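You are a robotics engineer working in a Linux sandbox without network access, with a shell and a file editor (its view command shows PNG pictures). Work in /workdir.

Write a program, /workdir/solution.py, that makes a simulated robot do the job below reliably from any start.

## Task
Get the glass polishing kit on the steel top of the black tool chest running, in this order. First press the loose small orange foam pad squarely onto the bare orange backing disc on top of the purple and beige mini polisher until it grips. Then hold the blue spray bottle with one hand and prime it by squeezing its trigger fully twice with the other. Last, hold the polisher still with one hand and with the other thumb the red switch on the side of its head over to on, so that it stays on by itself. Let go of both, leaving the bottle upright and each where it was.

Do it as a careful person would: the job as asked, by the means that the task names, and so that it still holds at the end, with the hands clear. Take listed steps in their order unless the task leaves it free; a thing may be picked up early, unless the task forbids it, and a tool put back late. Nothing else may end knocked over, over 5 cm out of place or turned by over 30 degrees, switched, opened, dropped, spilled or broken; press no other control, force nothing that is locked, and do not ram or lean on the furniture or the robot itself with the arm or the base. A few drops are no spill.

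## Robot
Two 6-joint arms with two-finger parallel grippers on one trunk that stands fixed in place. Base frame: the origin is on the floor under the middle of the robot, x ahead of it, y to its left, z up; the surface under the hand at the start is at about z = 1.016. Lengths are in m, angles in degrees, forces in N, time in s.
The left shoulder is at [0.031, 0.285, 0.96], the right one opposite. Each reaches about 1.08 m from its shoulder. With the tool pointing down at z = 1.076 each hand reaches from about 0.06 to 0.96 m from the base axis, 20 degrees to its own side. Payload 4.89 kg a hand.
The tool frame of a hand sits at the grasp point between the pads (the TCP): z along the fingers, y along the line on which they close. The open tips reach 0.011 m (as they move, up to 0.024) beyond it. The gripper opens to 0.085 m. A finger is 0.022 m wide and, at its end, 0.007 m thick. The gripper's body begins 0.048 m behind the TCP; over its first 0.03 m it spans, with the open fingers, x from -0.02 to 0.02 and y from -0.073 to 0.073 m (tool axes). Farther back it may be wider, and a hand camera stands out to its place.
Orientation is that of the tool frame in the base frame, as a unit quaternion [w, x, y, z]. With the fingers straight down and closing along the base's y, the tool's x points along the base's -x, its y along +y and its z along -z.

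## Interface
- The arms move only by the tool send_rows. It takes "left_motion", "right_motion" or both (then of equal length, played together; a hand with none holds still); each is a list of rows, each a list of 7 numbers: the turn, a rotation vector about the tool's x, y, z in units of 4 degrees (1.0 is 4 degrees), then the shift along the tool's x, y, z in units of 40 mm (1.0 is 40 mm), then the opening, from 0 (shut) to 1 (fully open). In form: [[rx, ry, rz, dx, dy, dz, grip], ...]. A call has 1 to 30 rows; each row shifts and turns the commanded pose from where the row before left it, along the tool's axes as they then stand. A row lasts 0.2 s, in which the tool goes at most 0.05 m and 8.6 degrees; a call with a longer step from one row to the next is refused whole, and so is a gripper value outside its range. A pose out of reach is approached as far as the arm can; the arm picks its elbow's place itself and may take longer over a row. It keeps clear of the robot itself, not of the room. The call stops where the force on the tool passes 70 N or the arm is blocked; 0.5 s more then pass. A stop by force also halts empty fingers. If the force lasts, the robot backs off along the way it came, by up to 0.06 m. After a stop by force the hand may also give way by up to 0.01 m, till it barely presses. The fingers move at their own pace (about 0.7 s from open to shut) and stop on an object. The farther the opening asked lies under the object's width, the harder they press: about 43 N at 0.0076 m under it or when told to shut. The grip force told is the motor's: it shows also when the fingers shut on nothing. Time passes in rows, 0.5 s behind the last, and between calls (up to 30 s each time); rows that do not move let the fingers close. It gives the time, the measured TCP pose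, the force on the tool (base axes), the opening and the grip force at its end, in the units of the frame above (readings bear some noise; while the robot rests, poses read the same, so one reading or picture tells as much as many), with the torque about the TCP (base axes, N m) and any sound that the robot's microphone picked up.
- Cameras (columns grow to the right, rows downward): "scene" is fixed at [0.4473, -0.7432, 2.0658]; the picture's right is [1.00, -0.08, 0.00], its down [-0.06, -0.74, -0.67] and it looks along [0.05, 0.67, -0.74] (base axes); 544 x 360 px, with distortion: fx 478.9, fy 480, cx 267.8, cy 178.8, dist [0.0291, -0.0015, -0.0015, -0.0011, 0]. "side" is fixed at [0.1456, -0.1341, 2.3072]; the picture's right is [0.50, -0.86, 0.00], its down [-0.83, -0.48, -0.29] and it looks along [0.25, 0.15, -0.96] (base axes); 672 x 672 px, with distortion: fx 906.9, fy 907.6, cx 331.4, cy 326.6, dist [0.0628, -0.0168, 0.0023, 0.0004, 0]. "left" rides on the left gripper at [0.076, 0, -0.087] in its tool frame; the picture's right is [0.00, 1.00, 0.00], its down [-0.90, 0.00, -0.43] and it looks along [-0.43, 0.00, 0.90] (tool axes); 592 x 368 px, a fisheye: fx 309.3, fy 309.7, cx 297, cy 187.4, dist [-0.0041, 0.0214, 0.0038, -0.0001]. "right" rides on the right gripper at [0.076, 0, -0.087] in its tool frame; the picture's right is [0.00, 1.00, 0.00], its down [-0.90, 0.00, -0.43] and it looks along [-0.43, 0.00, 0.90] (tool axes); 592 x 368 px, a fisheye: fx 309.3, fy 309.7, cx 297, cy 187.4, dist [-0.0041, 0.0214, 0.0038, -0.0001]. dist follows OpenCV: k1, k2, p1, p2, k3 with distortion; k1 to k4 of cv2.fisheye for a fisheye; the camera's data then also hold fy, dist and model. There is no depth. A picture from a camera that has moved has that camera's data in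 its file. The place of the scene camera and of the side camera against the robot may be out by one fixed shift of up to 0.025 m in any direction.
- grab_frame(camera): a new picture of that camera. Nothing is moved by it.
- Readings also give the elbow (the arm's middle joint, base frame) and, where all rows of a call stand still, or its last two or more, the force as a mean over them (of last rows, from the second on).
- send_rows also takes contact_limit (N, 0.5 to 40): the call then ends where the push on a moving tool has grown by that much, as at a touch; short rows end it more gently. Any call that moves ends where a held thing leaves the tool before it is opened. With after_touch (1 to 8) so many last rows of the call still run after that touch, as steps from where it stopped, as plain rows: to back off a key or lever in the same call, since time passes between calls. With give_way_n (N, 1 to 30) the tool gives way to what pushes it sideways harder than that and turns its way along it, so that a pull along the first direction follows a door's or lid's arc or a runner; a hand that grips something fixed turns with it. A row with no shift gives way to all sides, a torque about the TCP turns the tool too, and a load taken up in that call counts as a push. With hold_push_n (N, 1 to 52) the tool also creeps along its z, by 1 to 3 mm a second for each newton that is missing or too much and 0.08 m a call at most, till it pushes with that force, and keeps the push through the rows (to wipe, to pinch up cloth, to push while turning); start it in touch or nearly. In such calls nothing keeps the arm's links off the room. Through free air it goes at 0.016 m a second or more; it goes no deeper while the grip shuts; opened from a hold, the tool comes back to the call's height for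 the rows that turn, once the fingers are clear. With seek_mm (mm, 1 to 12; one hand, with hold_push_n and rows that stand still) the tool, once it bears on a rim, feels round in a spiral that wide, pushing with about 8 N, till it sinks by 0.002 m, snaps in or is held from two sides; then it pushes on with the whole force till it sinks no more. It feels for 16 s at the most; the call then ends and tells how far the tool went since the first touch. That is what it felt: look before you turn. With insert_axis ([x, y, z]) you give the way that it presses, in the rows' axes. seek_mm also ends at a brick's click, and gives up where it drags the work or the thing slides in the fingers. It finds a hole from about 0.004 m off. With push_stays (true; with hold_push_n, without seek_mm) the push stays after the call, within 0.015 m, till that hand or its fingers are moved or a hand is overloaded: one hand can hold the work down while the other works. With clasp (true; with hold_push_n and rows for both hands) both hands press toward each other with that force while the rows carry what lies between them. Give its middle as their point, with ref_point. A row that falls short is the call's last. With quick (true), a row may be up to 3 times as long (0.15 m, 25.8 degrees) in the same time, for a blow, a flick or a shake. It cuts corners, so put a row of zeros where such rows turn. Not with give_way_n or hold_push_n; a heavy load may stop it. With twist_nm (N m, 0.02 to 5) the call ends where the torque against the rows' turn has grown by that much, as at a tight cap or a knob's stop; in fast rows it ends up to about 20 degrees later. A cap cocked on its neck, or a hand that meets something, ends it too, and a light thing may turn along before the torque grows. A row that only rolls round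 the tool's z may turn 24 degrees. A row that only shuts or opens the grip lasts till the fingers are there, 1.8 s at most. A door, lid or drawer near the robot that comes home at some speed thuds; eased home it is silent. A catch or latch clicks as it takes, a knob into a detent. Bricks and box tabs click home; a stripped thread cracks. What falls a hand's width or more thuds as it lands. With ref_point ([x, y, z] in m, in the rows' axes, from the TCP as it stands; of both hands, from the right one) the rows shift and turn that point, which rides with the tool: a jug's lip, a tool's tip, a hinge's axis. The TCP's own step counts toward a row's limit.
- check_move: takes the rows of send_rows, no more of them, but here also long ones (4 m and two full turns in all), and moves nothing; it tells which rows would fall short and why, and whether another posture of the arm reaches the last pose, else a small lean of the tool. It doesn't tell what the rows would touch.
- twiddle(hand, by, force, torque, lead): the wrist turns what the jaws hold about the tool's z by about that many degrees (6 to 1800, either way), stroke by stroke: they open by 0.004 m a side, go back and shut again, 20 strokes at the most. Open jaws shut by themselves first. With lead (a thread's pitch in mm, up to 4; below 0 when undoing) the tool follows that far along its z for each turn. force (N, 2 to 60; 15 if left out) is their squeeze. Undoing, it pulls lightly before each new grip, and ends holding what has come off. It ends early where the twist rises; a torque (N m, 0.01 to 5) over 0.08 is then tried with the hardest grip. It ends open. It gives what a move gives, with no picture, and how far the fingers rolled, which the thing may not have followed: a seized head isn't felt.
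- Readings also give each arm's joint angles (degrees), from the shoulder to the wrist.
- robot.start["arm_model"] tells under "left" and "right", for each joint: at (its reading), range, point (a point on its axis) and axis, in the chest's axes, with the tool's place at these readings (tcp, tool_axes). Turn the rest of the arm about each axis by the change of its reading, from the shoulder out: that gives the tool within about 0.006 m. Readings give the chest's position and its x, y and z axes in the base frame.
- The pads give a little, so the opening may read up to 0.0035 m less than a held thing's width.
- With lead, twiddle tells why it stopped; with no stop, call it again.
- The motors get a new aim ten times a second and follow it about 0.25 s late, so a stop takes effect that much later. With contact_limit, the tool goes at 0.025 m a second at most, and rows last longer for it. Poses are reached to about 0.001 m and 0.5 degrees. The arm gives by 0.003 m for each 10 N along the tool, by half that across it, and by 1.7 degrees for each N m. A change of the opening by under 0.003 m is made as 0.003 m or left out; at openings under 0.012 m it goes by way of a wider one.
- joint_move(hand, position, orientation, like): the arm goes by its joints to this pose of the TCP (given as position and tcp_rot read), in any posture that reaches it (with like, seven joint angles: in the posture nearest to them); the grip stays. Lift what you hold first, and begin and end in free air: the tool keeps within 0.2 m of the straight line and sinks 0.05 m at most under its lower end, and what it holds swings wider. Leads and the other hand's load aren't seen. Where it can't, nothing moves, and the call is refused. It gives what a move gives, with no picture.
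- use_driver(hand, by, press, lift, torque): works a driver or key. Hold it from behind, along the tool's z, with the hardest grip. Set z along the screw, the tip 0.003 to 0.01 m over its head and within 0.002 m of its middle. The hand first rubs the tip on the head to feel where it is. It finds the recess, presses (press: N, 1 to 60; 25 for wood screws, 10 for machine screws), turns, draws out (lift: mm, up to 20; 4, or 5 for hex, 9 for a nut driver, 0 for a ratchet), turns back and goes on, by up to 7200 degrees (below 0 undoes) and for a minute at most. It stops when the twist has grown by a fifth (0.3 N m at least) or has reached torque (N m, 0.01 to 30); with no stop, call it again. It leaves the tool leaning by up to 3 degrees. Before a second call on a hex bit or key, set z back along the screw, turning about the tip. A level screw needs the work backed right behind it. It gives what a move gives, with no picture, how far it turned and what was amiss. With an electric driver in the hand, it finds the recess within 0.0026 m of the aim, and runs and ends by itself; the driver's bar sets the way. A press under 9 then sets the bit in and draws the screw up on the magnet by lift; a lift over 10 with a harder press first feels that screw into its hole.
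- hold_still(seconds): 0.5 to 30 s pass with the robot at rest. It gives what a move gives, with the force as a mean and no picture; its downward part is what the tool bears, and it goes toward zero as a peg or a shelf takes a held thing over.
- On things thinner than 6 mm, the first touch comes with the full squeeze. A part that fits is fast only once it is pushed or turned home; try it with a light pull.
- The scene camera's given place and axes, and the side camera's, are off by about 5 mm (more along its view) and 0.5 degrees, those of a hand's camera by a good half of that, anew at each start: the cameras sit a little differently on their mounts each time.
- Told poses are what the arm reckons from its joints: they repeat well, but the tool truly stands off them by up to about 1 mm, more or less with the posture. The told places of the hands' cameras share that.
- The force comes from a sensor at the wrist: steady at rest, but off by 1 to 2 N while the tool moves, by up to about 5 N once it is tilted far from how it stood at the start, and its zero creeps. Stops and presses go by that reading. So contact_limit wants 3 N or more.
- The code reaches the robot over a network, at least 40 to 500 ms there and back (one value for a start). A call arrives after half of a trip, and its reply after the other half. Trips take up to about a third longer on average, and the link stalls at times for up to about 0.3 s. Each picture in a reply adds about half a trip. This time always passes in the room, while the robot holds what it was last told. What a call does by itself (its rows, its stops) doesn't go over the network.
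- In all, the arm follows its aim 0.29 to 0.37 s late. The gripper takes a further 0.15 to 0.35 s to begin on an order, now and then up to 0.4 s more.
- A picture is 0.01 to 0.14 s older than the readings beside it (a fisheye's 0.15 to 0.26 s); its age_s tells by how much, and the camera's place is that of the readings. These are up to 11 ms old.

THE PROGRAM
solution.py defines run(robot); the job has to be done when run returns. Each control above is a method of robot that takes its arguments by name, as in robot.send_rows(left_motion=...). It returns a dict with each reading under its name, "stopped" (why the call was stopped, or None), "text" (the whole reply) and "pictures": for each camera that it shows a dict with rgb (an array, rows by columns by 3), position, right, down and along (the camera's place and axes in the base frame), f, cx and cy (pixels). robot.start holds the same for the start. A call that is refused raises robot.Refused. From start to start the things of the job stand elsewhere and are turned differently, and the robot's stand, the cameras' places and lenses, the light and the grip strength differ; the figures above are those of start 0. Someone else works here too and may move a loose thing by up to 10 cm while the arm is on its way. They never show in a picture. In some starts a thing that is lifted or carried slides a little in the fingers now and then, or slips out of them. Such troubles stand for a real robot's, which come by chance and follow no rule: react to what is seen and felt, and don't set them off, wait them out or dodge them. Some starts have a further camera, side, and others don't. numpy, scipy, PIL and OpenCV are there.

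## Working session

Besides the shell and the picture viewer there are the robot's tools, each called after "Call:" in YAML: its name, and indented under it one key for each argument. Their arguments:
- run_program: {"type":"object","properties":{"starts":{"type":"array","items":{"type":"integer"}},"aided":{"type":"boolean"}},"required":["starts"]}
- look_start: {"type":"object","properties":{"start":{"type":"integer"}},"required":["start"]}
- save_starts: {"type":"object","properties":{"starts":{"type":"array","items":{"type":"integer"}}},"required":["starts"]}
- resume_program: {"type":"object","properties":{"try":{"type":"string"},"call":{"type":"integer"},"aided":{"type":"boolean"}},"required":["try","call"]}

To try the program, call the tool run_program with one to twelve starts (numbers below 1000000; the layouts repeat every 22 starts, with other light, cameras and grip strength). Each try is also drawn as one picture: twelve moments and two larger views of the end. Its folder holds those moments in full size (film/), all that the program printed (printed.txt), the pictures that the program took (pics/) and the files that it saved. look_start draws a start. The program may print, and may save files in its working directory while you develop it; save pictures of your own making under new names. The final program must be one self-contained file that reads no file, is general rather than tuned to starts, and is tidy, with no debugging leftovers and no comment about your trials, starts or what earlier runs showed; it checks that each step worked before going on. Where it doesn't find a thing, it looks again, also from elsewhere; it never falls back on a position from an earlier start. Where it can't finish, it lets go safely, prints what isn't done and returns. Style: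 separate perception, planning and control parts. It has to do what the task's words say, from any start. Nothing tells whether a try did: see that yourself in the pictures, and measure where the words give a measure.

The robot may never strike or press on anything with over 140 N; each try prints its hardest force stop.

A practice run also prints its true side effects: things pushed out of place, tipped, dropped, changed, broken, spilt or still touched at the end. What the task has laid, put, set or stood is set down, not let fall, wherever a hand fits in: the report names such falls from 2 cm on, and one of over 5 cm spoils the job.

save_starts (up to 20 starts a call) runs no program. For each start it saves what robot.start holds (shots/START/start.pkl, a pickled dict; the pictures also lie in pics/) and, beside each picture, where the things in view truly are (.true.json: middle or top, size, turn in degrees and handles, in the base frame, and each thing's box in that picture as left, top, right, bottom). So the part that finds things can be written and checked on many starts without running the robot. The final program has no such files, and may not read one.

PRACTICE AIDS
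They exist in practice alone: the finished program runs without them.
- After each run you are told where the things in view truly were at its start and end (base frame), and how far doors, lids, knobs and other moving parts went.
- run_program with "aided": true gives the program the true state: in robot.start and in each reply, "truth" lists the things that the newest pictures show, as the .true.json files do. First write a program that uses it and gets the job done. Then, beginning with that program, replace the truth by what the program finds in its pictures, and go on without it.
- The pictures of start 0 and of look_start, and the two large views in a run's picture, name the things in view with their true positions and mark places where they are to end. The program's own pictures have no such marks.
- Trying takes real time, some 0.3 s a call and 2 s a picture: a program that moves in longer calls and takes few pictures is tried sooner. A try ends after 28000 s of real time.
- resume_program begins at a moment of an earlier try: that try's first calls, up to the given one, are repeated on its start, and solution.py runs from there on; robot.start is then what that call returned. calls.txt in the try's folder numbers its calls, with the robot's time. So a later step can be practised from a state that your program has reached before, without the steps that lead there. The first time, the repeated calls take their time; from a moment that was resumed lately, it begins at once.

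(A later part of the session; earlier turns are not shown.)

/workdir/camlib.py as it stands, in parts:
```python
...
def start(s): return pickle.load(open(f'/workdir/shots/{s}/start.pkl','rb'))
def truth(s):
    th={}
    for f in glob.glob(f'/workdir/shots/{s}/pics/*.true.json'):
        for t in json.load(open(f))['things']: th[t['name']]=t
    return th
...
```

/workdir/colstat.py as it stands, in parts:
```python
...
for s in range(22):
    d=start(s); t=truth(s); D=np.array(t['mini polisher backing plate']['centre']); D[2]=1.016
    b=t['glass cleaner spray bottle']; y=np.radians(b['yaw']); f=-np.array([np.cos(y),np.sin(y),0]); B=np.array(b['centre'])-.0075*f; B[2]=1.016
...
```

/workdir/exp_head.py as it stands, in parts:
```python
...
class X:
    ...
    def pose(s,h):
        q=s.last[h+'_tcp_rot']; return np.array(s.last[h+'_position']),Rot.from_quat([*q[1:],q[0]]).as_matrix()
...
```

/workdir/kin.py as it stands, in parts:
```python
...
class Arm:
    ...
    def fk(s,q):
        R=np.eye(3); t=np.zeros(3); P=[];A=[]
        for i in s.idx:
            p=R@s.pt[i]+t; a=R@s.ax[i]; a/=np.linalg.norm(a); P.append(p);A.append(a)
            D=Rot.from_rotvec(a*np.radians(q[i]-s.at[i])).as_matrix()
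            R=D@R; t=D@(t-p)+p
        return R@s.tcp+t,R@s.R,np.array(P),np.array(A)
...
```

```bash
cd /workdir && python3 - <<'E'
from camlib import *
from kin import *
np.set_printoptions(precision=4,suppress=True,linewidth=200)
d=start(0); print(d.keys())
for h in('left','right'):
    m=d['arm_model'][h]
    for k,v in m.items(): print(h,k,np.array(v).tolist() if not isinstance(v,str) else v)
    a=Arm(m,np.array(d['chest position'])); p,R,P,A=a.fk(np.array(d[h+'_joint angles'])); print(p,d[h+'_position'],d[h+'_elbow']); print(P); print(A)
print(d['text'][:3000])
for s in range(22): print(start(s)['chest position'],start(s)['chest axes'][0],start(s)['left_joint angles'],start(s)['right_joint angles'])
E
cat runs/006_start0/printed.txt | cut -c1-220 | tail -70
```

```text
dict_keys(['stopped', 'text', 'time_s', 'left_position', 'left_tcp_rot', 'left_force', 'left_torque', 'left_width', 'left_finger_force', 'left_joint angles', 'left_elbow', 'right_position', 'right_tcp_rot', 'right_force', 'right_torque', 'right_width', 'right_finger_force', 'right_joint angles', 'right_elbow', 'chest position', 'chest axes', 'pictures', 'arm_model'])
left at [12.12, -9.23, 0.0, 81.64, 72.44, 89.99, 12.12]
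left range [[-170.0, 170.0], [-95.0, 112.0], [0.0, 0.0], [2.0, 164.0], [-66.0, 273.0], [-170.0, 170.0], [-175.0, 175.0]]
left point [[0.06, 0.42, 0.0], [0.031, 0.2851, 0.0], [0.031, 0.2851, 0.0], [-0.0081, 0.4275, 0.4195], [0.3573, 0.349, 0.538], [0.3306, 0.2248, 0.538], [0.4284, 0.2038, 0.438]]
left axis [[0.0, 0.0, -1.0], [0.21, 0.9777, 0.0], [0.0, 0.0, 0.0], [0.21, 0.9777, 0.0], [-0.21, -0.9777, 0.0], [0.9777, -0.21, 0.0004], [-0.0004, 0.0003, 1.0]]
left slides [False, False, False, False, False, False, False]
left tcp [0.4284, 0.2038, 0.296]
left tool_axes [[-1.0, 0.0, -0.0004], [0.0, 1.0, -0.0003], [0.0004, -0.0003, -1.0]]
[0.4287 0.204  1.2561] [0.4284, 0.2036, 1.2559] [-0.0079, 0.4269, 1.38]
[[ 0.0601  0.42    0.9601]
 [ 0.0311  0.2851  0.9601]
 [-0.0078  0.4274  1.3796]
 [ 0.3576  0.3491  1.4982]
 [ 0.331   0.2249  1.4982]
 [ 0.4287  0.2039  1.3981]]
[[ 0.      0.     -1.    ]
 [ 0.2097  0.9778  0.    ]
 [ 0.2097  0.9778 -0.    ]
 [-0.2097 -0.9778  0.    ]
 [ 0.9778 -0.2097 -0.0001]
 [ 0.0001  0.      1.    ]]
right at [9.8, -11.57, 0.0, 83.53, 71.92, 89.96, 9.8]
right range [[-170.0, 170.0], [-95.0, 112.0], [0.0, 0.0], [2.0, 164.0], [-66.0, 273.0], [-170.0, 170.0], [-175.0, 175.0]]
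right point [[0.06, -0.42, 0.0], [0.0365, -0.284, 0.0], [0.0365, -0.284, 0.0], [-0.0252, -0.4276, 0.4164], [0.3421, -0.3642, 0.5378], [0.3204, -0.239, 0.5378], [0.4189, -0.2219, 0.4377]]
right axis [[0.0, 0.0, 1.0], [-0.1703, 0.9854, 0.0], [0.0, 0.0, 0.0], [-0.1703, 0.9854, 0.0], [0.1703, -0.9854, 0.0], [-0.9854, -0.1703, 0.0006], [-0.0007, 0.0006, -1.0]]
right slides [False, False, False, False, False, False, False]
right tcp [0.4188, -0.2218, 0.2957]
right tool_axes [[-1.0, -0.0001, 0.0007], [-0.0001, 1.0, 0.0006], [-0.0007, 0.0006, -1.0]]
[ 0.4188 -0.222   1.2562] [0.4188, -0.2218, 1.2557] [-0.0251, -0.4281, 1.3761]
[[ 0.0601 -0.42    0.9601]
 [ 0.0366 -0.284   0.9601]
 [-0.0253 -0.4276  1.3765]
 [ 0.3419 -0.3643  1.4982]
 [ 0.3202 -0.2391  1.4982]
 [ 0.4187 -0.222   1.3982]]
[[ 0.      0.      1.    ]
 [-0.1703  0.9854  0.    ]
 [-0.1703  0.9854 -0.    ]
 [ 0.1703 -0.9854  0.    ]
 [-0.9854 -0.1703 -0.0001]
 [ 0.0001  0.     -1.    ]]
time_s: 0.0
left_position: [0.4284, 0.2036, 1.2559]
left_tcp_rot: [0.0, 0.0, 1.0, 0.0]
left_force: [0.0, 0.0, 0.0]
left_torque: [0.0, 0.0, 0.0]
left_width: 0.0852
left_finger_force: 0.0
left_joint angles: [12.1, -9.2, 0.0, 81.6, 72.4, 90.0, 12.1]
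left_elbow: [-0.0079, 0.4269, 1.38]
right_position: [0.4188, -0.2218, 1.2557]
right_tcp_rot: [0.0, 0.0, 1.0, 0.0]
right_force: [0.0, 0.0, 0.0]
right_torque: [0.0, 0.0, 0.0]
right_width: 0.0852
right_finger_force: 0.0
right_joint angles: [9.8, -11.6, 0.0, 83.5, 71.9, 90.0, 9.8]
right_elbow: [-0.0251, -0.4281, 1.3761]
chest position: [0.0001, -0.0, 0.9601]
chest axes: [[1.0, -0.0002, 0.0], [0.0002, 1.0, 0.0], [0.0, 0.0, 1.0]]
[0.0001, -0.0, 0.9601] [1.0, -0.0002, 0.0] [12.1, -9.2, 0.0, 81.6, 72.4, 90.0, 12.1] [9.8, -11.6, 0.0, 83.5, 71.9, 90.0, 9.8]
[-0.0004, -0.0002, 0.9601] [1.0, 0.0, 0.0] [12.1, -9.2, 0.0, 81.6, 72.3, 90.0, 12.0] [20.8, -11.8, 0.0, 75.3, 63.5, 89.8, 21.0]
[-0.0001, -0.0, 0.9598] [1.0, -0.0002, 0.0] [21.3, -9.8, 0.0, 69.3, 59.6, 90.0, 21.2] [13.7, -7.6, 0.0, 80.4, 72.7, 90.0, 13.7]
[-0.0001, -0.0001, 0.96] [1.0, 0.0, 0.0] [31.5, 1.6, 0.0, 61.5, 63.0, 89.9, 31.5] [6.6, -13.3, 0.0, 80.6, 67.3, 90.0, 6.5]
[-0.0001, 0.0, 0.9599] [1.0, 0.0, 0.0] [14.5, -6.9, 0.0, 79.7, 72.8, 90.0, 14.4] [21.9, -10.7, 0.0, 74.2, 63.6, 89.9, 21.9]
[-0.0002, -0.0001, 0.9601] [1.0, -0.0002, 0.0] [27.7, -5.1, 0.0, 72.9, 67.8, 90.0, 27.8] [21.2, -9.4, 0.0, 68.1, 58.7, 90.0, 21.2]
[-0.0001, -0.0001, 0.96] [1.0, 0.0, 0.0] [22.8, -9.4, 0.0, 72.5, 63.0, 90.0, 22.8] [20.8, -12.1, 0.0, 75.7, 63.7, 89.9, 20.9]
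[0.0001, -0.0, 0.9601] [1.0, 0.0, 0.0] [27.7, -6.7, 0.0, 79.5, 72.8, 90.0, 27.7] [17.5, -14.8, 0.0, 75.8, 61.0, 89.9, 17.7]
[-0.0001, 0.0001, 0.96] [1.0, 0.0, 0.0] [27.2, -4.0, 0.0, 67.2, 63.1, 90.0, 27.2] [12.7, -16.9, 0.0, 70.6, 53.7, 90.0, 12.7]
[0.0, -0.0001, 0.96] [1.0, -0.0002, 0.0] [24.3, -7.4, 0.0, 70.0, 62.6, 90.0, 24.3] [8.3, -13.0, 0.0, 84.6, 71.6, 90.0, 8.3]
[0.0001, 0.0001, 0.9599] [1.0, 0.0, 0.0] [25.4, -9.5, 0.0, 81.9, 72.4, 89.9, 25.4] [21.2, -12.8, 0.0, 79.8, 67.0, 89.9, 21.2]
[-0.0001, 0.0, 0.9599] [1.0, 0.0, 0.0] [24.0, -7.6, 0.0, 69.8, 62.3, 90.1, 24.1] [16.8, -16.2, 0.0, 78.0, 61.8, 89.9, 16.8]
[-0.0002, 0.0001, 0.9602] [1.0, 0.0, 0.0] [29.4, -4.7, 0.0, 77.8, 73.0, 90.0, 29.3] [0.6, -6.6, 0.0, 79.4, 72.9, 90.0, 0.6]
[-0.0002, -0.0, 0.96] [1.0, 0.0, 0.0] [13.7, -7.7, 0.0, 80.3, 72.7, 90.0, 13.7] [5.1, -14.3, 0.0, 80.5, 66.2, 90.0, 5.1]
[-0.0001, -0.0001, 0.9598] [1.0, 0.0, 0.0] [27.7, -6.7, 0.0, 79.5, 72.8, 90.0, 27.7] [16.4, -17.1, 0.0, 79.8, 62.8, 90.0, 16.4]
[-0.0, -0.0002, 0.96] [1.0, -0.0002, 0.0] [27.8, -3.1, 0.0, 66.0, 62.9, 90.0, 27.8] [12.0, -9.5, 0.0, 81.9, 72.4, 90.0, 12.1]
[-0.0, 0.0, 0.9599] [1.0, -0.0002, 0.0] [23.2, -7.7, 0.0, 68.2, 60.4, 90.0, 23.2] [26.0, -5.0, 0.0, 66.8, 61.8, 90.0, 26.0]
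[-0.0001, 0.0, 0.96] [1.0, -0.0002, 0.0] [21.1, -10.9, 0.0, 72.5, 61.6, 90.0, 21.1] [10.2, -11.1, 0.0, 83.2, 72.0, 90.0, 10.3]
[0.0001, 0.0001, 0.9601] [1.0, 0.0, 0.0] [27.6, -4.3, 0.0, 69.2, 64.9, 89.9, 27.6] [20.9, -12.2, 0.0, 76.5, 64.3, 89.8, 21.0]
[0.0001, -0.0001, 0.9599] [1.0, -0.0002, 0.0] [26.7, -7.8, 0.0, 80.5, 72.6, 90.0, 26.8] [14.0, -7.4, 0.0, 80.0, 72.8, 90.0, 14.0]
[-0.0001, 0.0002, 0.9599] [1.0, 0.0, 0.0] [14.1, -7.1, 0.0, 79.9, 72.7, 90.0, 14.2] [0.5, -6.6, 0.0, 79.5, 72.9, 90.0, 0.5]
[0.0, 0.0001, 0.9599] [1.0, 0.0, 0.0] [25.9, -8.9, 0.0, 81.3, 72.6, 90.0, 25.9] [20.1, -11.8, 0.0, 72.6, 60.8, 89.9, 20.1]
t33.7 right [ 0.6    -0.07    1.1378] err None None F [0.2, -0.2, 1.1] T [0.05, 0.02, 0.0] w 0.06 5.5 stop stopped in row 9 (right hand): the force on the tool changed by as much as was asked; the commanded pose now lies
      -0.012 [0.6, -0.07, 1.126] [1.115, 1.138] [0.6, -0.07, 1.108] []
t35.4 right [ 0.6    -0.07    1.1379] err None None F [0.2, -0.5, 0.5] T [0.07, 0.02, 0.0] w 0.0852 0.0 stop None pics [] {}
t36.5 right [ 0.5999 -0.0705  1.1704] err [-0.0001 -0.0005 -0.0006] 0.11 F [0.0, -0.6, 0.2] T [0.07, 0.01, 0.0] w 0.0852 0.0 stop None pics [] {}
t37.9 right [ 0.5999 -0.0705  1.1717] err [-0.0001 -0.0005  0.0007] 0.34 F [0.2, 0.0, 0.1] T [0.0, 0.04, -0.04] w 0.0852 0.1 stop None pics [] {}
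t40.0 right [ 0.5999 -0.0705  1.1717] err None None F [0.3, -0.3, 0.0] T [0.05, 0.06, -0.04] w 0.0 33.0 stop None pics [] {}
t41.1 right [ 0.5999 -0.0695  1.1641] err [-0.0001  0.0005 -0.0009] 0.26 F [-0.3, -0.2, 0.9] T [0.02, -0.02, 0.01] w 0.0 34.0 stop None pics [] {}
t43.9 right [ 0.5998 -0.0693  1.1612] err None None F [0.0, -0.5, 1.4] T [0.07, -0.04, -0.01] w 0.0 32.5 stop stopped in row 10 (right hand): the force on the tool changed by as much as was asked; the commanded pose now 
      -0.02 [0.6, -0.07, 1.126] [1.115, 1.138] [0.6, -0.07, 1.108] []
t45.4 right [ 0.5998 -0.0693  1.1612] err None None F [-0.2, -0.4, 1.1] T [0.06, -0.04, -0.01] w 0.0 33.1 stop None pics [] {}
      0 [0.6, -0.07, 1.126] [1.115, 1.138] [0.6, -0.07, 1.108] []
t47.2 right [ 0.5996 -0.0694  1.1803] err None None F [-0.4, -0.6, 0.4] T [0.08, -0.05, -0.01] w 0.0 34.0 stop None pics [] {}
      0.02 [0.6, -0.07, 1.126] [1.115, 1.138] [0.6, -0.07, 1.108] []
t49.3 right [ 0.5997 -0.0694  1.1803] err None None F [-0.2, -0.6, 0.4] T [0.07, -0.03, -0.01] w 0.0852 0.2 stop None pics [] {}
t50.6 right [ 0.5999 -0.0704  1.1397] err [-0.0001 -0.0004  0.0007] 0.34 F [0.1, -0.4, 1.3] T [0.05, 0.02, 0.01] w 0.0852 0.0 stop None pics [] {}
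t51.7 right [ 0.6    -0.0695  1.1387] err [ 0.      0.0005 -0.0003] 0.23 F [0.0, -0.6, 0.9] T [0.09, 0.0, 0.01] w 0.0852 0.0 stop None pics [] {}
t53.2 right [ 0.6002 -0.07    1.1394] err None None F [0.2, -0.5, 3.1] T [0.06, 0.01, -0.01] w 0.0653 4.0 stop None pics [] {}
t54.7 right [ 0.6002 -0.07    1.1394] err None None F [0.0, -0.4, 3.3] T [0.07, 0.0, 0.0] w 0.0653 3.4 stop None pics [] {}
      0 [0.6, -0.07, 1.126] [1.115, 1.138] [0.6, -0.07, 1.108] []
t56.2 right [ 0.6002 -0.07    1.1395] err None None F [-0.1, -0.2, 1.1] T [0.05, -0.01, -0.01] w 0.0653 2.9 stop None pics [] {}
      0.001 [0.6, -0.07, 1.126] [1.115, 1.138] [0.6, -0.07, 1.108] []
t57.7 right [ 0.6001 -0.0697  1.1405] err None None F [0.1, -0.5, 0.6] T [0.08, 0.02, -0.01] w 0.0653 3.2 stop None pics [] {}
      0.001 [0.6, -0.07, 1.127] [1.116, 1.139] [0.6, -0.07, 1.108] []
t59.2 right [ 0.6001 -0.0697  1.1416] err None None F [0.1, -0.4, 0.2] T [0.07, 0.03, -0.03] w 0.0653 2.6 stop None pics [] {}
      0.001 [0.6, -0.07, 1.128] [1.116, 1.139] [0.6, -0.07, 1.108] []
t60.7 right [ 0.6    -0.0699  1.1425] err None None F [0.2, -0.2, 0.0] T [0.03, 0.02, -0.01] w 0.0653 3.1 stop None pics [] {}
      0.001 [0.6, -0.07, 1.129] [1.117, 1.14] [0.6, -0.07, 1.108] []
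t62.2 right [ 0.6002 -0.07    1.1395] err None None F [0.6, 0.3, 2.7] T [-0.02, 0.04, 0.0] w 0.0653 3.5 stop None pics [] {}
      -0.004 [0.6, -0.07, 1.126] [1.115, 1.138] [0.6, -0.07, 1.108] []
t63.7 right [ 0.6004 -0.0698  1.1385] err None None F [-0.1, 0.3, 0.9] T [-0.04, -0.02, 0.0] w 0.0848 0.0 stop None pics [] {}
t64.8 right [ 0.5994 -0.0696  1.1711] err [-0.0006  0.0004  0.0001] 0.23 F [0.1, 0.2, 0.8] T [-0.02, 0.04, -0.01] w 0.0848 0.0 stop None pics [] {}
t66.9 right [ 0.5994 -0.0697  1.1712] err None None F [0.0, -0.1, 0.7] T [0.02, 0.01, -0.02] w 0.0 34.5 stop None pics [] {}
t68.0 right [ 0.6001 -0.0698  1.1651] err [0.0001 0.0002 0.0001] 0.23 F [-0.1, -0.1, 1.1] T [0.02, -0.01, -0.02] w 0.0 34.8 stop None pics [] {}
t71.6 right [ 0.6001 -0.0697  1.1601] err None None F [-1.3, 0.0, 3.0] T [0.0, 0.06, 0.01] w 0.0 34.1 stop stopped in row 14 (right hand): the force on the tool changed by as much as was asked; the commanded pose now lie
      -0.02 [0.6, -0.07, 1.125] [1.113, 1.136] [0.6, -0.07, 1.108] ['heard: snap']
t73.1 right [ 0.6005 -0.0698  1.1601] err None None F [-0.2, 0.1, 1.0] T [0.01, -0.03, 0.01] w 0.0 34.0 stop None pics [] {}
      0 [0.6, -0.07, 1.125] [1.113, 1.136] [0.6, -0.07, 1.108] []
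t74.6 right [ 0.6003 -0.07    1.18  ] err None None F [-0.2, 0.2, 0.2] T [-0.03, -0.04, -0.03] w 0.0 34.7 stop None pics [] {}
      0.02 [0.6, -0.07, 1.125] [1.113, 1.136] [0.6, -0.07, 1.108] []
t76.7 right [ 0.6003 -0.0701  1.18  ] err None None F [-0.3, 0.2, 0.5] T [-0.04, -0.05, -0.01] w 0.0852 0.1 stop None pics [] {}
t77.9 right [ 0.5991 -0.07    1.1396] err [-0.0009  0.      0.0006] 0.41 F [-0.1, -0.3, 1.0] T [0.05, -0.02, 0.0] w 0.0852 0.1 stop None pics [] {}
t79.0 right [ 0.6007 -0.0703  1.1385] err [ 0.0007 -0.0003 -0.0005] 0.26 F [-0.3, -0.3, 0.6] T [0.06, -0.04, 0.0] w 0.0852 0.1 stop None pics [] {}
t80.5 right [ 0.6005 -0.0702  1.1407] err None None F [-0.3, 0.0, 5.5] T [0.14, 0.0, -0.01] w 0.0655 4.0 stop None pics [] {}
t82.0 right [ 0.6006 -0.0702  1.1406] err None None F [-0.1, -0.1, 5.3] T [0.16, 0.03, 0.0] w 0.0655 4.2 stop None pics [] {}
      0 [0.6, -0.07, 1.125] [1.113, 1.136] [0.6, -0.07, 1.108] []
t83.5 right [ 0.6006 -0.0702  1.1407] err None None F [0.3, -0.5, 3.4] T [0.15, 0.0, -0.01] w 0.0655 3.9 stop None pics [] {}
      0.001 [0.6, -0.07, 1.125] [1.113, 1.136] [0.6, -0.07, 1.108] []
t85.0 right [ 0.6006 -0.0701  1.1407] err None None F [0.1, -0.6, 0.8] T [0.12, 0.02, -0.01] w 0.0655 2.7 stop None pics [] {}
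      0.001 [0.6, -0.07, 1.125] [1.113, 1.136] [0.6, -0.07, 1.108] []
t86.5 right [ 0.6006 -0.0701  1.1407] err None None F [-0.3, -0.6, -2.2] T [0.12, 0.0, -0.01] w 0.0653 2.0 stop None pics [] {}
      0.001 [0.6, -0.07, 1.125] [1.113, 1.136] [0.6, -0.07, 1.108] []
t88.0 right [ 0.6006 -0.0701  1.1412] err None None F [-0.4, -0.7, -4.2] T [0.12, 0.0, 0.0] w 0.0653 1.7 stop None pics [] {}
      0.001 [0.6, -0.07, 1.125] [1.113, 1.136] [0.6, -0.07, 1.108] []
t89.5 right [ 0.6006 -0.0701  1.1411] err None None F [-0.6, -1.0, 3.4] T [0.11, 0.02, 0.01] w 0.0655 4.0 stop None pics [] {}
      -0.004 [0.6, -0.07, 1.125] [1.113, 1.136] [0.6, -0.07, 1.108] []
t90.9 right [ 0.6006 -0.0698  1.1394] err None None F [0.0, -0.2, 1.0] T [0.03, 0.01, -0.01] w 0.0852 0.0 stop None pics [] {}
ATTACHED 20
t92.1 right [ 0.6001 -0.0703  1.175 ] err [ 0.0001 -0.0003 -0.001 ] 0.26 F [0.1, -0.1, 0.7] T [0.02, 0.01, -0.02] w 0.0852 0.0 stop None pics [] {}
t94.3 right [ 0.48   -0.1705  1.216 ] err [ 0.     -0.0005  0.    ] 0.44 F [2.3, 1.4, 1.2] T [-0.18, 0.4, -0.06] w 0.0852 0.1 stop None pics [] {}
[[-0.      1.      0.    ]
 [ 0.9848  0.     -0.1736]
 [-0.1736 -0.     -0.9848]]
t97.6 left [0.5493 0.0932 1.3451] err [-0.0007 -0.0008 -0.0009] 0.26 F [-0.1, -0.3, -0.4] T [0.01, -0.01, 0.0] w 0.0852 0.0 stop None pics [] {}
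t99.5 left [0.6005 0.0342 1.165 ] err [0.0005 0.0011 0.0007] 0.32 F [0.5, -0.2, -0.3] T [0.0, 0.06, -0.01] w 0.0852 0.0 stop None pics [] {}
t102.3 left [0.6005 0.0139 1.0557] err [ 0.0005 -0.0001 -0.0003] 0.26 F [-0.3, -0.2, 0.0] T [0.02, -0.05, 0.01] w 0.0852 0.1 stop None pics [] {}
t104.0 left [0.6003 0.0139 1.0558] err None None F [3.2, -2.7, 0.1] T [0.3, 0.33, 0.02] w 0.0616 42.4 stop None pics [] {}
```

```bash
cd /workdir && grep -m1 "stopped in row" runs/006_start0/printed.txt | cut -c100-600; head -12 runs/006_start0/calls.txt | cut -c1-260; ls runs/004_start0/pics | head; cat runs/004_start0/pics/$(ls runs/004_start0/pics | grep json | head -1)
cat > main.py <<'E'
"""Fit the pad to the mini polisher, prime the spray bottle and switch the polisher on.

Lengths are in metres, angles in degrees, forces in newtons. A thing's place is
[x, y, z, heading] of its foot in the base frame.
"""
import itertools
from collections import namedtuple

import cv2
import numpy as np
from scipy.ndimage import map_coordinates, maximum_filter
from scipy.spatial.transform import Rotation


class Unfinished(Exception):
    """The job can't be carried on."""


# ----------------------------------------------------------------------------------------------
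# Geometry
# ----------------------------------------------------------------------------------------------

TOP = 1.016
UP = np.array([0.0, 0.0, 1.0])
OPEN = 0.085
SIDES = ("left", "right")

Pose = namedtuple("Pose", "position axes")


def unit(vectors):
    return vectors / (np.linalg.norm(vectors, axis=-1, keepdims=True) + 1e-12)


def wrapped(angle):
    return (angle + 180.0) % 360.0 - 180.0


def level(heading):
    """The horizontal unit vector with this heading."""
    return np.array([np.cos(np.radians(heading)), np.sin(np.radians(heading)), 0.0])


def turn(axis, angle):
    return cv2.Rodrigues(np.radians(angle) * np.asarray(axis, float))[0]


def turn_between(first, second):
    """The rotation vector, in radians and the first axes, that leads to the second axes."""
    return Rotation.from_matrix(first.T @ second).as_rotvec()


def pointing(heading, dip):
    """Tool axes with the fingers along a heading, dipped below level, and the camera beneath."""
    return turn(UP, heading) @ turn([0, 1, 0], 90.0 + dip)


def moved(pose, shift):
    return Pose(pose.position + shift, pose.axes)


def backed(pose, distance):
    return moved(pose, -distance * pose.axes[:, 2])


def between(start, end, step, angle):
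    """Evenly spaced poses on the straight way from start (left out) to end."""
    shift, rotation = end.position - start.position, turn_between(start.axes, end.axes)
    count = int(max(np.linalg.norm(shift) / step, np.degrees(np.linalg.norm(rotation)) / angle)) + 1
    return [Pose(start.position + shift * share, start.axes @ cv2.Rodrigues(rotation * share)[0])
            for share in np.arange(1, count + 1) / count]


def put(place, points):
    """Points given in a thing's own axes, in the base frame."""
    return np.asarray(points, float) @ turn(UP, place[3]).T + place[:3]


def rings(profile, count=48):
    """Points on upright circles, given as (radius, height)."""
    return np.array([radius * level(angle) + height * UP for radius, height in profile
                     for angle in np.arange(count) * 360.0 / count])


def barrel(radius, start, end, height):
    """Points on the two ends of a cylinder that lies along x."""
    return rings([(radius, start), (radius, end)], 24)[:, [2, 0, 1]] + height * UP


def lattice(xs, ys, zs):
    return np.array(list(itertools.product(xs, ys, zs)), float)


# ----------------------------------------------------------------------------------------------
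# The things, each in its own axes
# ----------------------------------------------------------------------------------------------

# Hue from, hue to, least and most saturation, least brightness; and the RGB mix that shows edges.
Colour = namedtuple("Colour", "hue_from hue_to pale rich dark mix")
ORANGE = Colour(12, 46, 0.42, 1.0, 0.20, (1, 0, -1))
RED = Colour(340, 10, 0.40, 1.0, 0.18, (1, -1, 0))
PURPLE = Colour(280, 338, 0.14, 0.6, 0.12, (0.6, -1, 0.4))
BEIGE = Colour(28, 80, 0.06, 0.34, 0.30, (0.5, 0.5, -1))
BLUE = Colour(188, 226, 0.26, 0.8, 0.22, (-1, 0, 1))
NAVY = Colour(212, 245, 0.42, 1.0, 0.12, (-0.5, -0.5, 1))

# A convex part of one colour; its outline counts where coordinate `axis` lies within `span`.
Part = namedtuple("Part", "colour points axis span")
# A box with its upright edges rounded by `radius`, which adds to its half sizes.
Solid = namedtuple("Solid", "centre half radius")
# `inside` shows `colour` and `outside` doesn't, with x toward the camera; `marks` tell the heading.
Thing = namedtuple("Thing", "name colour inside outside marks parts solids")

PAD_HEIGHT = 0.023
DISC_HEIGHT = 0.099
HANDLE = (0.084, 0.0, 0.040)
SWITCH_ON = (-0.0105, 0.045, 0.031)
LAMP = (-0.029, 0.038, 0.031)
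BOTTLE_WAIST = (0.0, 0.0, 0.090)
TRIGGER = (0.047, 0.0, 0.165)

DISC_PART = Part(ORANGE, rings([(0.036, DISC_HEIGHT), (0.036, 0.092)]), 2, (0.098, 1.0))
STACK_PART = Part(ORANGE, rings([(0.0375, 0.1205), (0.036, 0.092)]), 2, (0.119, 1.0))
GRIP_PART = Part(PURPLE, barrel(0.031, 0.040, 0.098, 0.031), 0, (0.050, 0.086))
SWITCH_PART = Part(RED, lattice((-0.013, 0.013), (0.039, 0.0445), (0.023, 0.039)), 2, (0.0, 1.0))

# x runs from the disc toward the battery, y toward the side with the switch.
POLISHER = Thing(
    "polisher", ORANGE, rings([(0.0, 0.098), (0.014, 0.098), (0.027, 0.098)], 8),
    rings([(0.058, 0.098)], 16),
    [(PURPLE, lattice((0.06, 0.075, 0.09), (-0.015, 0.0, 0.015), (0.04,))),
     (BEIGE, lattice((0.155, 0.19, 0.225), (-0.022, 0.0, 0.022), (0.095,)))],
    [DISC_PART, GRIP_PART, SWITCH_PART],
    [Solid((0.0, 0.0, 0.061), (0.0, 0.0, 0.061), 0.038),
     Solid((0.0, 0.0, 0.032), (0.035, 0.028, 0.032), 0.010),
     Solid((0.090, 0.0, 0.031), (0.050, 0.030, 0.031), 0.0),
     Solid((0.191, 0.0, 0.050), (0.052, 0.037, 0.050), 0.0),
     Solid((0.221, 0.012, 0.054), (0.0, 0.0, 0.054), 0.007),
     Solid((0.255, 0.0, 0.022), (0.012, 0.012, 0.012), 0.0)])
POLISHER_WITH_PAD = POLISHER._replace(
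    inside=POLISHER.inside + 0.012 * UP, outside=rings([(0.062, 0.110)], 16),
    parts=[STACK_PART, GRIP_PART, SWITCH_PART])

PAD = Thing(
    "pad", ORANGE, rings([(0.0, 0.02), (0.014, 0.02), (0.028, 0.02)], 8),
    rings([(0.060, 0.014)], 16), [],
    [Part(ORANGE, rings([(0.0375, PAD_HEIGHT), (0.036, 0.002)]), 2, (0.022, 1.0))],
    [Solid((0.0, 0.0, 0.0115), (0.0, 0.0, 0.0115), 0.038)])

# x runs along the nozzle.
BOTTLE = Thing(
    "bottle", BLUE,
    np.array([(0.75 * radius, side * radius, height) for side in (-0.6, 0.0, 0.6)
              for radius, height in ((0.033, 0.122), (0.029, 0.136), (0.023, 0.150))]),
    np.vstack([lattice((0.0,), (-0.053, 0.053), (0.10, 0.12, 0.14)),
               lattice((0.0,), (-0.038, 0.038), (0.165,)),
               lattice((0.0,), (-0.008, 0.008), (0.195, 0.215))]),
    [(NAVY, lattice((0.057, 0.062), (-0.003, 0.003), (0.214,)))],
    [Part(BLUE, rings([(0.035, 0.112), (0.031, 0.130), (0.025, 0.145), (0.018, 0.160),
                       (0.014, 0.171)]), 2, (0.0, 0.160)),
     Part(NAVY, barrel(0.008, 0.052, 0.066, 0.214), 2, (0.0, 1.0))],
    [Solid((0.0, 0.0, 0.066), (0.0, 0.0, 0.066), 0.035),
     Solid((0.0, 0.0, 0.160), (0.0, 0.0, 0.030), 0.024),
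     Solid((0.0165, 0.0, 0.211), (0.050, 0.011, 0.013), 0.0)])


# ----------------------------------------------------------------------------------------------
# Perception
# ----------------------------------------------------------------------------------------------

class View:
    """One picture, white-balanced, with its camera model."""

    def __init__(self, camera, picture):
        self.camera = camera
        self.position = np.array(picture["position"], float)
        self.axes = np.array([picture["right"], picture["down"], picture["along"]], float).T
        self.focal = np.array([picture["f"], picture.get("fy", picture["f"])], float)
        self.centre = np.array([picture["cx"], picture["cy"]], float)
        self.dist = np.r_[np.array(picture.get("dist", []), float), np.zeros(5)]
        self.fisheye = picture.get("model") == "fisheye"
        rgb = cv2.GaussianBlur(np.asarray(picture["rgb"], np.float32) / 255, (0, 0), 0.9)
        bright = rgb.max(axis=2)
        grey = rgb[(bright - rgb.min(axis=2) < 0.25 * bright) & (bright > 0.15) & (bright < 0.92)]
        if len(grey) > 500:
            rgb *= np.median(grey.mean(axis=1, keepdims=True) / grey, axis=0)
        self.rgb = rgb
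        self.hsv = cv2.cvtColor(rgb, cv2.COLOR_RGB2HSV)

    def project(self, points):
        x, y, z = np.moveaxis((points - self.position) @ self.axes, -1, 0)
        k = self.dist
        if self.fisheye:
            radius = np.hypot(x, y) + 1e-12
            angle = np.minimum(np.arctan2(radius, z), 1.5)
            s = angle ** 2
            scale = angle * (1 + s * (k[0] + s * (k[1] + s * (k[2] + s * k[3])))) / radius
            u, v = x * scale, y * scale
        else:
            x, y = (np.clip(c / np.maximum(z, 1e-6), -1.2, 1.2) for c in (x, y))
            s = x * x + y * y
            scale = 1 + s * (k[0] + s * (k[1] + s * k[4]))
            u = x * scale + 2 * k[2] * x * y + k[3] * (s + 2 * x * x)
            v = y * scale + 2 * k[3] * x * y + k[2] * (s + 2 * y * y)
        return np.stack([u, v], axis=-1) * self.focal + self.centre

    def holds(self, pixels):
        return np.all((pixels > 2) & (pixels < np.array(self.rgb.shape[1::-1]) - 3), axis=-1)

    def mask(self, colour):
        hue, saturation, value = np.moveaxis(self.hsv, -1, 0)
        return (((hue - colour.hue_from) % 360 <= (colour.hue_to - colour.hue_from) % 360)
                & (saturation >= colour.pale) & (saturation <= colour.rich)
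                & (value >= colour.dark)).astype(np.float32)

    def share(self, colour, points):
        """For each set of points, the share of them that show the colour."""
        return sample(self.mask(colour), self.project(points)).mean(axis=-1)

    def pixels_per_metre(self, point):
        return self.focal[0] / np.linalg.norm(point - self.position)


def sample(image, pixels):
    return map_coordinates(image, [pixels[..., 1], pixels[..., 0]], order=1)


def spot(view, thing, low, high, height):
    """Where, between the corners low and high, the thing's colours fit best: (score, place)."""
    x, y = np.meshgrid(np.arange(low[0], high[0], 0.006), np.arange(low[1], high[1], 0.006))
    feet = np.stack([x, y, np.full_like(x, height)], axis=-1)

    def facing(foot, points):
        ahead = unit((view.position - foot) * (1, 1, 0))[..., None, :]
        return (foot[..., None, :] + points[:, :1] * ahead + points[:, 1:2] * np.cross(UP, ahead)
                + points[:, 2:] * UP)

    fit = (view.share(thing.colour, facing(feet, thing.inside))
           * (1 - view.share(thing.colour, facing(feet, thing.outside))) ** 3)
    smooth = cv2.GaussianBlur(fit, (0, 0), 1.0)
    peaks = np.argwhere((smooth == maximum_filter(smooth, 7)) & (fit > 0.3))
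    headings = np.arange(0.0, 360.0, 4.0)
    best = (0.0, None)
    for row, column in sorted(peaks, key=lambda peak: -smooth[tuple(peak)])[:8]:
        places = [np.r_[feet[row, column], heading] for heading in headings]
        marked = np.ones(len(places))
        if thing.marks:
            marked = np.mean([view.share(colour, np.array([put(p, points) for p in places]))
                              for colour, points in thing.marks], axis=0)
        widened = np.roll(marked, 1) + marked + np.roll(marked, -1)
        score = fit[row, column] * (0.3 + 0.7 * marked.max())
        if score > best[0]:
            best = (score, places[int(widened.argmax())])
    return best


def outline(view, part, place):
    """Points on the part's outline, in the thing's axes, and their outward normals in pixels."""
    rays = put(place, part.points) - view.position
    sight = unit(rays.mean(axis=0))
    across = unit(np.cross(sight, view.axes[:, 1]))
    flat = rays @ np.c_[across, np.cross(sight, across)] / np.maximum(rays @ sight, 1e-3)[:, None]
    corners = part.points[cv2.convexHull(flat.astype(np.float32), returnPoints=False)[:, 0]]
    points, tangents = [], []
    for start, end in zip(corners, np.roll(corners, -1, axis=0)):
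        count = int(np.linalg.norm(end - start) / 0.003) + 1
        points += [start + (end - start) * (k + 0.5) / count for k in range(count)]
        tangents += [unit(end - start)] * count
    points, tangents = np.array(points), np.array(tangents)
    pixels = view.project(put(place, points))
    along = view.project(put(place, points + 0.001 * tangents)) - pixels
    normals = unit(along[:, ::-1] * (1, -1))
    normals *= np.sign(np.sum(normals * (pixels - pixels.mean(axis=0)), axis=1))[:, None]
    keep = ((points[:, part.axis] >= part.span[0]) & (points[:, part.axis] <= part.span[1])
            & view.holds(pixels))
    return points[keep], normals[keep]


def edges(view, colour, pixels, normals, reach):
    """How far out along each normal the colour ends, in pixels; NaN where it doesn't."""
    steps = np.arange(-reach - 3.0, reach + 3.01, 0.5)
    line = pixels[:, None] + steps[:, None] * normals[:, None]
    tone = sample(view.rgb @ np.float32(colour.mix), line)
    mask = sample(view.mask(colour), line)
    fall = tone[:, 4:-8] - tone[:, 8:-4]
    ends = (mask[:, :-12] > 0.5) & (mask[:, 12:] < 0.5) & view.holds(line[:, 12:])
    rows = np.arange(len(pixels))
    peak = np.clip(np.argmax(fall * ends, axis=1), 1, fall.shape[1] - 2)
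    before, top, after = (fall[rows, peak + k] for k in (-1, 0, 1))
    fine = np.clip(0.5 * (after - before) / np.maximum(2 * top - before - after, 1e-6), -1, 1)
    sharp = ends[rows, peak] & (top > 0.2 * tone[rows, peak]) & (top > 0.012)
    return np.where(sharp, steps[peak + 6] + 0.5 * fine, np.nan)


Sighting = namedtuple("Sighting", "place spread shown")


def refine(view, thing, guess):
    """Fits the outlines of the thing's parts to the picture.

    Gives the place as this camera sees it, its covariance, and for each part the share of its
    outline that lies on an edge.
    """
    place = guess.copy()
    prior = np.diag(1 / np.array([0.03, 0.03, 0.008, 30.0]) ** 2)
    nudges = np.diag([1e-4, 1e-4, 1e-4, 0.1])
    for reach in (0.012, 0.008, 0.004, 0.003, 0.002):
        slopes, gaps, found = [], [], []
        for part in thing.parts:
            points, normals = outline(view, part, place)
            pixels = view.project(put(place, points))
            scale = view.pixels_per_metre(put(place, part.points.mean(axis=0)))
            gap = edges(view, part.colour, pixels, normals, max(3, round(reach * scale)))
            slope = np.stack([np.sum((view.project(put(place + nudge, points)) - pixels) * normals,
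                                     axis=1) / nudge.sum() for nudge in nudges], axis=1)
            slopes.append(slope[np.isfinite(gap)])
            gaps.append(gap[np.isfinite(gap)])
            found.append(np.sum(np.abs(gap) < 1.0 + 0.001 * scale) / max(len(gap), 12))
        slope, gap, step = np.vstack(slopes), np.concatenate(gaps), np.zeros(4)
        for tolerance in np.geomspace(400 * reach + 1, 1.0, 6):
            weight = 0.5 / (1 + ((gap - slope @ step) / tolerance) ** 2)
            certainty = slope.T @ (slope * weight[:, None]) + prior
            step = np.linalg.solve(certainty, slope.T @ (weight * gap) + prior @ (guess - place))
        place = place + step
    ray = put(place, thing.parts[0].points.mean(axis=0)) - view.position
    spread = np.linalg.inv(certainty) + np.diag([0.0007, 0.0007, 0.0007, 0.7]) ** 2
    spread[:3, :3] += np.outer(0.012 * ray, 0.012 * ray)
    return Sighting(place, spread, found)


class Tracker:
    """A Kalman filter over the things' places and the mounting errors of the hand cameras."""

    SLOTS = {"left": slice(0, 3), "right": slice(3, 6), "polisher": slice(6, 10),
             "bottle": slice(10, 14), "pad": slice(14, 18)}

    def __init__(self):
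        self.state = np.zeros(18)
        self.spread = np.diag(np.r_[[0.003, 0.003, 0.005] * 2, np.ones(12)] ** 2)
        self.known = {}

    def place(self, thing):
        return self.state[self.SLOTS[thing.name]].copy()

    def doubt(self, thing):
        """Standard deviations of the thing's place."""
        return np.sqrt(np.diag(self.spread)[self.SLOTS[thing.name]])

    def reset(self, thing, place, doubt, heading_doubt):
        slot = self.SLOTS[thing.name]
        self.state[slot] = place
        self.spread[slot, :] = self.spread[:, slot] = 0.0
        self.spread[slot, slot] = np.diag([doubt, doubt, 0.0007, heading_doubt]) ** 2
        self.known[thing.name] = thing

    def forget(self, thing):
        self.known.pop(thing.name, None)

    def expected(self, view, thing):
        """The thing's place as it should appear to a hand camera."""
        return self.place(thing) - np.r_[view.axes @ self.state[self.SLOTS[view.camera]], 0.0]

    def fuse(self, view, thing, sighting):
        link = np.zeros((4, len(self.state)))
        link[:, self.SLOTS[thing.name]] = np.eye(4)
        link[:3, self.SLOTS[view.camera]] = -view.axes
        surprise = sighting.place - link @ self.state
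        surprise[3] = wrapped(surprise[3])
        gain = self.spread @ link.T @ np.linalg.inv(link @ self.spread @ link.T + sighting.spread)
        self.state = self.state + gain @ surprise
        self.spread = self.spread - gain @ link @ self.spread

    def contradicted(self, view, thing, sighting):
        """Whether the sighting is too far from the tracked place to be of an unmoved thing."""
        slot, mount = self.SLOTS[thing.name], self.SLOTS[view.camera]
        spread = self.spread[slot, slot] + sighting.spread
        spread[:3, :3] += view.axes @ self.spread[mount, mount] @ view.axes.T
        surprise = sighting.place - self.expected(view, thing)
        surprise[3] = wrapped(surprise[3])
        return surprise @ np.linalg.solve(spread, surprise) > 25.0
E
cat > t_spot.py <<'E'
import main as M, camlib as C, numpy as np, time
np.set_printoptions(precision=3,suppress=True,linewidth=200)
def true_places(t):
    D=t['mini polisher backing plate']['centre']; b=t['glass cleaner spray bottle']; h=b['yaw']+180; B=np.array(b['centre'])-.0075*M.level(h)
    p=t['small cutting pad']['centre'] if 'small cutting pad' in t else [D[0]+.16,D[1]-.13]
    return {'polisher':np.array([D[0],D[1],M.TOP,90.]),'bottle':np.array([B[0],B[1],M.TOP,h]),'pad':np.array([p[0],p[1],M.TOP,0])}
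if __name__=='__main__':
  for s in range(22):
    d=C.start(s); T=true_places(C.truth(s)); V={c:M.View(c,p) for c,p in d['pictures'].items()}
    for th in (M.POLISHER,M.BOTTLE,M.PAD):
        out=[];t0=time.time()
        for c in ('scene','side','left','right'):
            sc,pl=M.spot(V[c],th,(.3,-.55),(1.05,.65),M.TOP)
            out.append('%s %.2f'%(c[:2],sc)+(' %4d %4d'%(1000*np.linalg.norm((pl-T[th.name])[:2]),M.wrapped(pl[3]-T[th.name][3])) if pl is not None else ' '*10))
        print('%2d %-9s'%(s,th.name),' | '.join(out),'%.1fs'%(time.time()-t0))
E
python3 t_spot.py
```

```text
.5 stop stopped in row 9 (right hand): the force on the tool changed by as much as was asked; the commanded pose now lies on the row's line, as far along as the tool got pics [] {}
1 1.2 s send_rows
2 3.1 s send_rows
3 5.2 s send_rows
4 5.4 s grab_frame
5 7.0 s send_rows
6 8.7 s send_rows
7 8.9 s grab_frame
8 10.5 s send_rows
9 10.8 s grab_frame
10 12.4 s send_rows
11 12.6 s grab_frame
12 14.2 s send_rows
000_left.json
000_left.png
000_right.json
000_right.png
000_scene.json
000_scene.png
000_side.json
000_side.png
005_right.json
005_right.png
{"position": [0.3523, 0.2039, 1.343], "right": [0.002, 1.0, 0.0003], "down": [0.9023, -0.002, 0.4309], "along": [0.4309, -0.0005, -0.9023], "f": 309.3, "cx": 297.0, "cy": 187.4, "fy": 309.7, "dist": [-0.0041, 0.0214, 0.0038, -0.0001], "model": "fisheye", "age_s": 0.218} 0 polisher  sc 0.77   13    2 | si 0.90   18   -6 | le 0.77    0   10 | ri 0.40  144   54 0.6s
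 0 bottle    sc 0.77  112  145 | si 0.58   25   29 | le 0.99    5   -7 | ri 0.10  191  145 0.3s
 0 pad       sc 1.00    8    0 | si 1.00  180    0 | le 0.49  419    0 | ri 1.00    8    0 0.4s
 1 polisher  sc 0.87   15    2 | si 0.81   15    2 | le 0.24  278 -138 | ri 0.65    9  -18 0.5s
 1 bottle    sc 1.00   19  152 | si 1.00   19  -36 | le 0.23   80   88 | ri 0.22  271  -60 0.3s
 1 pad       sc 1.00  218    0 | si 1.00  172    0 | le 0.61  330    0 | ri 1.00  160    0 0.4s
 2 polisher  sc 0.43    5   14 | si 0.79   14    2 | le 0.54   18   10 | ri 0.38  144   26 0.5s
 2 bottle    sc 1.00    8 -145 | si 0.73    8  -41 | le 0.62   12   15 | ri 0.22  215   75 0.3s
 2 pad       sc 0.54   94    0 | si 1.00   10    0 | le 0.84  112    0 | ri 0.90   12    0 0.4s
 3 polisher  sc 0.70   16   -2 | si 0.77    8  -10 | le 0.43   26   50 | ri 0.57    2  110 0.5s
 3 bottle    sc 1.00   17    2 | si 1.00   12   30 | le 0.81   12  -22 | ri 0.25  153   38 0.3s
 3 pad       sc 1.00  180    0 | si 1.00    8    0 | le 0.72  128    0 | ri 1.00    6    0 0.4s
 4 polisher  sc 0.88   13    2 | si 0.92   13   10 | le 0.39    8    2 | ri 0.73    0    6 0.5s
 4 bottle    sc 1.00   18   -3 | si 1.00   23  -55 | le 0.81   11   -7 | ri 0.98    4    1 0.3s
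 4 pad       sc 1.00  243    0 | si 1.00  184    0 | le 0.45  411    0 | ri 1.00  172    0 0.4s
 5 polisher  sc 0.77   16   10 | si 0.84   21   -2 | le 0.34  155  -46 | ri 0.74   11    6 0.5s
 5 bottle    sc 1.00   26    1 | si 1.00   22   37 | le 0.42   19    1 | ri 0.58    7    5 0.3s
 5 pad       sc 1.00  172    0 | si 1.00  214    0 | le 0.63  303    0 | ri 1.00  182    0 0.4s
 6 polisher  sc 0.75   16    6 | si 0.63    8   10 | le 0.85   10   10 | ri 0.54   10  -22 0.5s
 6 bottle    sc 0.80   15   23 | si 1.00   13  -37 | le 0.91    8   -9 | ri 0.44  185  171 0.3s
 6 pad       sc 1.00  245    0 | si 1.00  168    0 | le 0.73   99    0 | ri 0.96  175    0 0.4s
 7 polisher  sc 0.69   20    2 | si 0.76   24   10 | le 0.24  262 -138 | ri 0.69    8   14 0.5s
 7 bottle    sc 0.89   19   -1 | si 1.00   22  -57 | le 0.13   23   91 | ri 1.00   13   -5 0.3s
 7 pad       sc 1.00  255    0 | si 1.00  190    0 | le 0.51  420    0 | ri 1.00  156    0 0.5s
 8 polisher  sc 0.88    8   -2 | si 0.69    8    2 | le 0.25  177  -50 | ri 0.73    4    6 0.6s
 8 bottle    sc 1.00   10    4 | si 0.89   17    0 | le 1.00   13   -8 | ri 0.37  155  -48 0.3s
 8 pad       sc 1.00    8    0 | si 1.00   13    0 | le 0.62  313    0 | ri 1.00  163    0 0.5s
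 9 polisher  sc 0.68   24   42 | si 0.67   18  -10 | le 0.26  262 -142 | ri 0.45  146   78 0.6s
 9 bottle    sc 0.82    7    3 | si 1.00   23  -29 | le 0.30  232   91 | ri 0.13  285   91 0.3s
 9 pad       sc 0.98  139    0 | si 1.00  193    0 | le 0.46  421    0 | ri 0.96    6    0 0.4s
10 polisher  sc 0.69    5    2 | si 0.83    5   -6 | le 0.27  273 -138 | ri 0.75    4  -10 0.5s
10 bottle    sc 0.39  607 -117 | si 0.89    6   -9 | le 0.47   11  -17 | ri 0.30   10  123 0.3s
10 pad       sc 1.00  240    0 | si 1.00  174    0 | le 0.45  417    0 | ri 1.00  150    0 0.4s
11 polisher  sc 0.67   13    6 | si 0.82   16   10 | le 0.28  153  -42 | ri 0.57    0   10 0.5s
11 bottle    sc 0.63   19    3 | si 0.89   23  -17 | le 1.00    7  -53 | ri 0.48  140  -17 0.3s
11 pad       sc 1.00  242    0 | si 1.00   11    0 | le 0.63  298    0 | ri 1.00  177    0 0.4s
12 polisher  sc 0.74   36    6 | si 0.89   14   -6 | le 0.25  262 -138 | ri 0.42  143   54 0.5s
12 bottle    sc 0.86   14 -144 | si 1.00   13    0 | le 0.13  178  104 | ri 0.00           0.3s
12 pad       sc 1.00  142    0 | si 1.00   11    0 | le 0.45  420    0 | ri 1.00    6    0 0.4s
13 polisher  sc 0.90   20    2 | si 0.82   20    2 | le 0.23  193   18 | ri 0.48  144   82 0.5s
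13 bottle    sc 1.00   18  -26 | si 1.00   12    2 | le 0.23   11   78 | ri 1.00   14   -6 0.3s
13 pad       sc 1.00  202    0 | si 1.00  174    0 | le 0.56  318    0 | ri 1.00    8    0 0.4s
14 polisher  sc 0.76   15   10 | si 0.62   11   10 | le 0.51   28   14 | ri 0.65   17  -22 0.5s
14 bottle    sc 0.43  224  164 | si 0.65   16  -52 | le 0.17  121   80 | ri 0.23  147   80 0.3s
14 pad       sc 1.00  254    0 | si 1.00  178    0 | le 0.96   99    0 | ri 0.94  171    0 0.4s
15 polisher  sc 0.82   16    2 | si 0.83   16  -10 | le 0.34   28   14 | ri 0.65    4  -14 0.5s
15 bottle    sc 1.00   16 -144 | si 0.90   10   16 | le 1.00    4   -8 | ri 0.51  180    8 0.3s
15 pad       sc 1.00  131    0 | si 1.00  215    0 | le 0.47   93    0 | ri 0.97  166    0 0.4s
16 polisher  sc 0.76   17    2 | si 0.71   11    2 | le 0.55   17    6 | ri 0.77    1   10 0.5s
16 bottle    sc 1.00    4 -147 | si 1.00   10   -3 | le 0.90   18  -15 | ri 0.30    9  125 0.3s
16 pad       sc 1.00  137    0 | si 1.00   12    0 | le 0.81  125    0 | ri 1.00  175    0 0.5s
17 polisher  sc 0.48   33    6 | si 0.88   18    2 | le 0.25  264 -138 | ri 0.51  140   70 0.5s
17 bottle    sc 0.57   13   -2 | si 1.00   26   -2 | le 1.00    5  -14 | ri 0.13  221  102 0.3s
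17 pad       sc 0.67  127    0 | si 1.00   16    0 | le 0.48  423    0 | ri 0.97    6    0 0.4s
18 polisher  sc 0.82   17   -2 | si 0.70    9    2 | le 0.80   12   10 | ri 0.65    7  -14 0.5s
18 bottle    sc 1.00   20   -7 | si 0.98   13  -51 | le 0.23  275   81 | ri 0.60   12  -11 0.3s
18 pad       sc 1.00  237    0 | si 1.00  192    0 | le 1.00  101    0 | ri 1.00  152    0 0.4s
19 polisher  sc 0.77   14    6 | si 0.68   15   -6 | le 0.30   41    6 | ri 0.48   14   10 0.5s
19 bottle    sc 0.94   18    6 | si 0.45   14   -2 | le 0.13  104   98 | ri 0.15  196   98 0.3s
19 pad       sc 1.00  236    0 | si 1.00   12    0 | le 0.60  135    0 | ri 0.95  170    0 0.4s
20 polisher  sc 0.76   12    2 | si 0.94   12    2 | le 0.30   38   54 | ri 0.70   19   -2 0.5s
20 bottle    sc 0.98    7    0 | si 1.00   18   32 | le 1.00    3   -4 | ri 0.13  194  132 0.3s
20 pad       sc 1.00  145    0 | si 1.00   10    0 | le 0.72  125    0 | ri 0.98    4    0 0.4s
21 polisher  sc 0.71   13    6 | si 0.71   13    2 | le 0.34  174  -54 | ri 0.53   18    6 0.5s
21 bottle    sc 0.98  274  -52 | si 0.96   17  -40 | le 0.10  272   76 | ri 1.00   28   -8 0.3s
21 pad       sc 1.00  223    0 | si 1.00   14    0 | le 0.71  323    0 | ri 1.00  172    0 0.4s
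```

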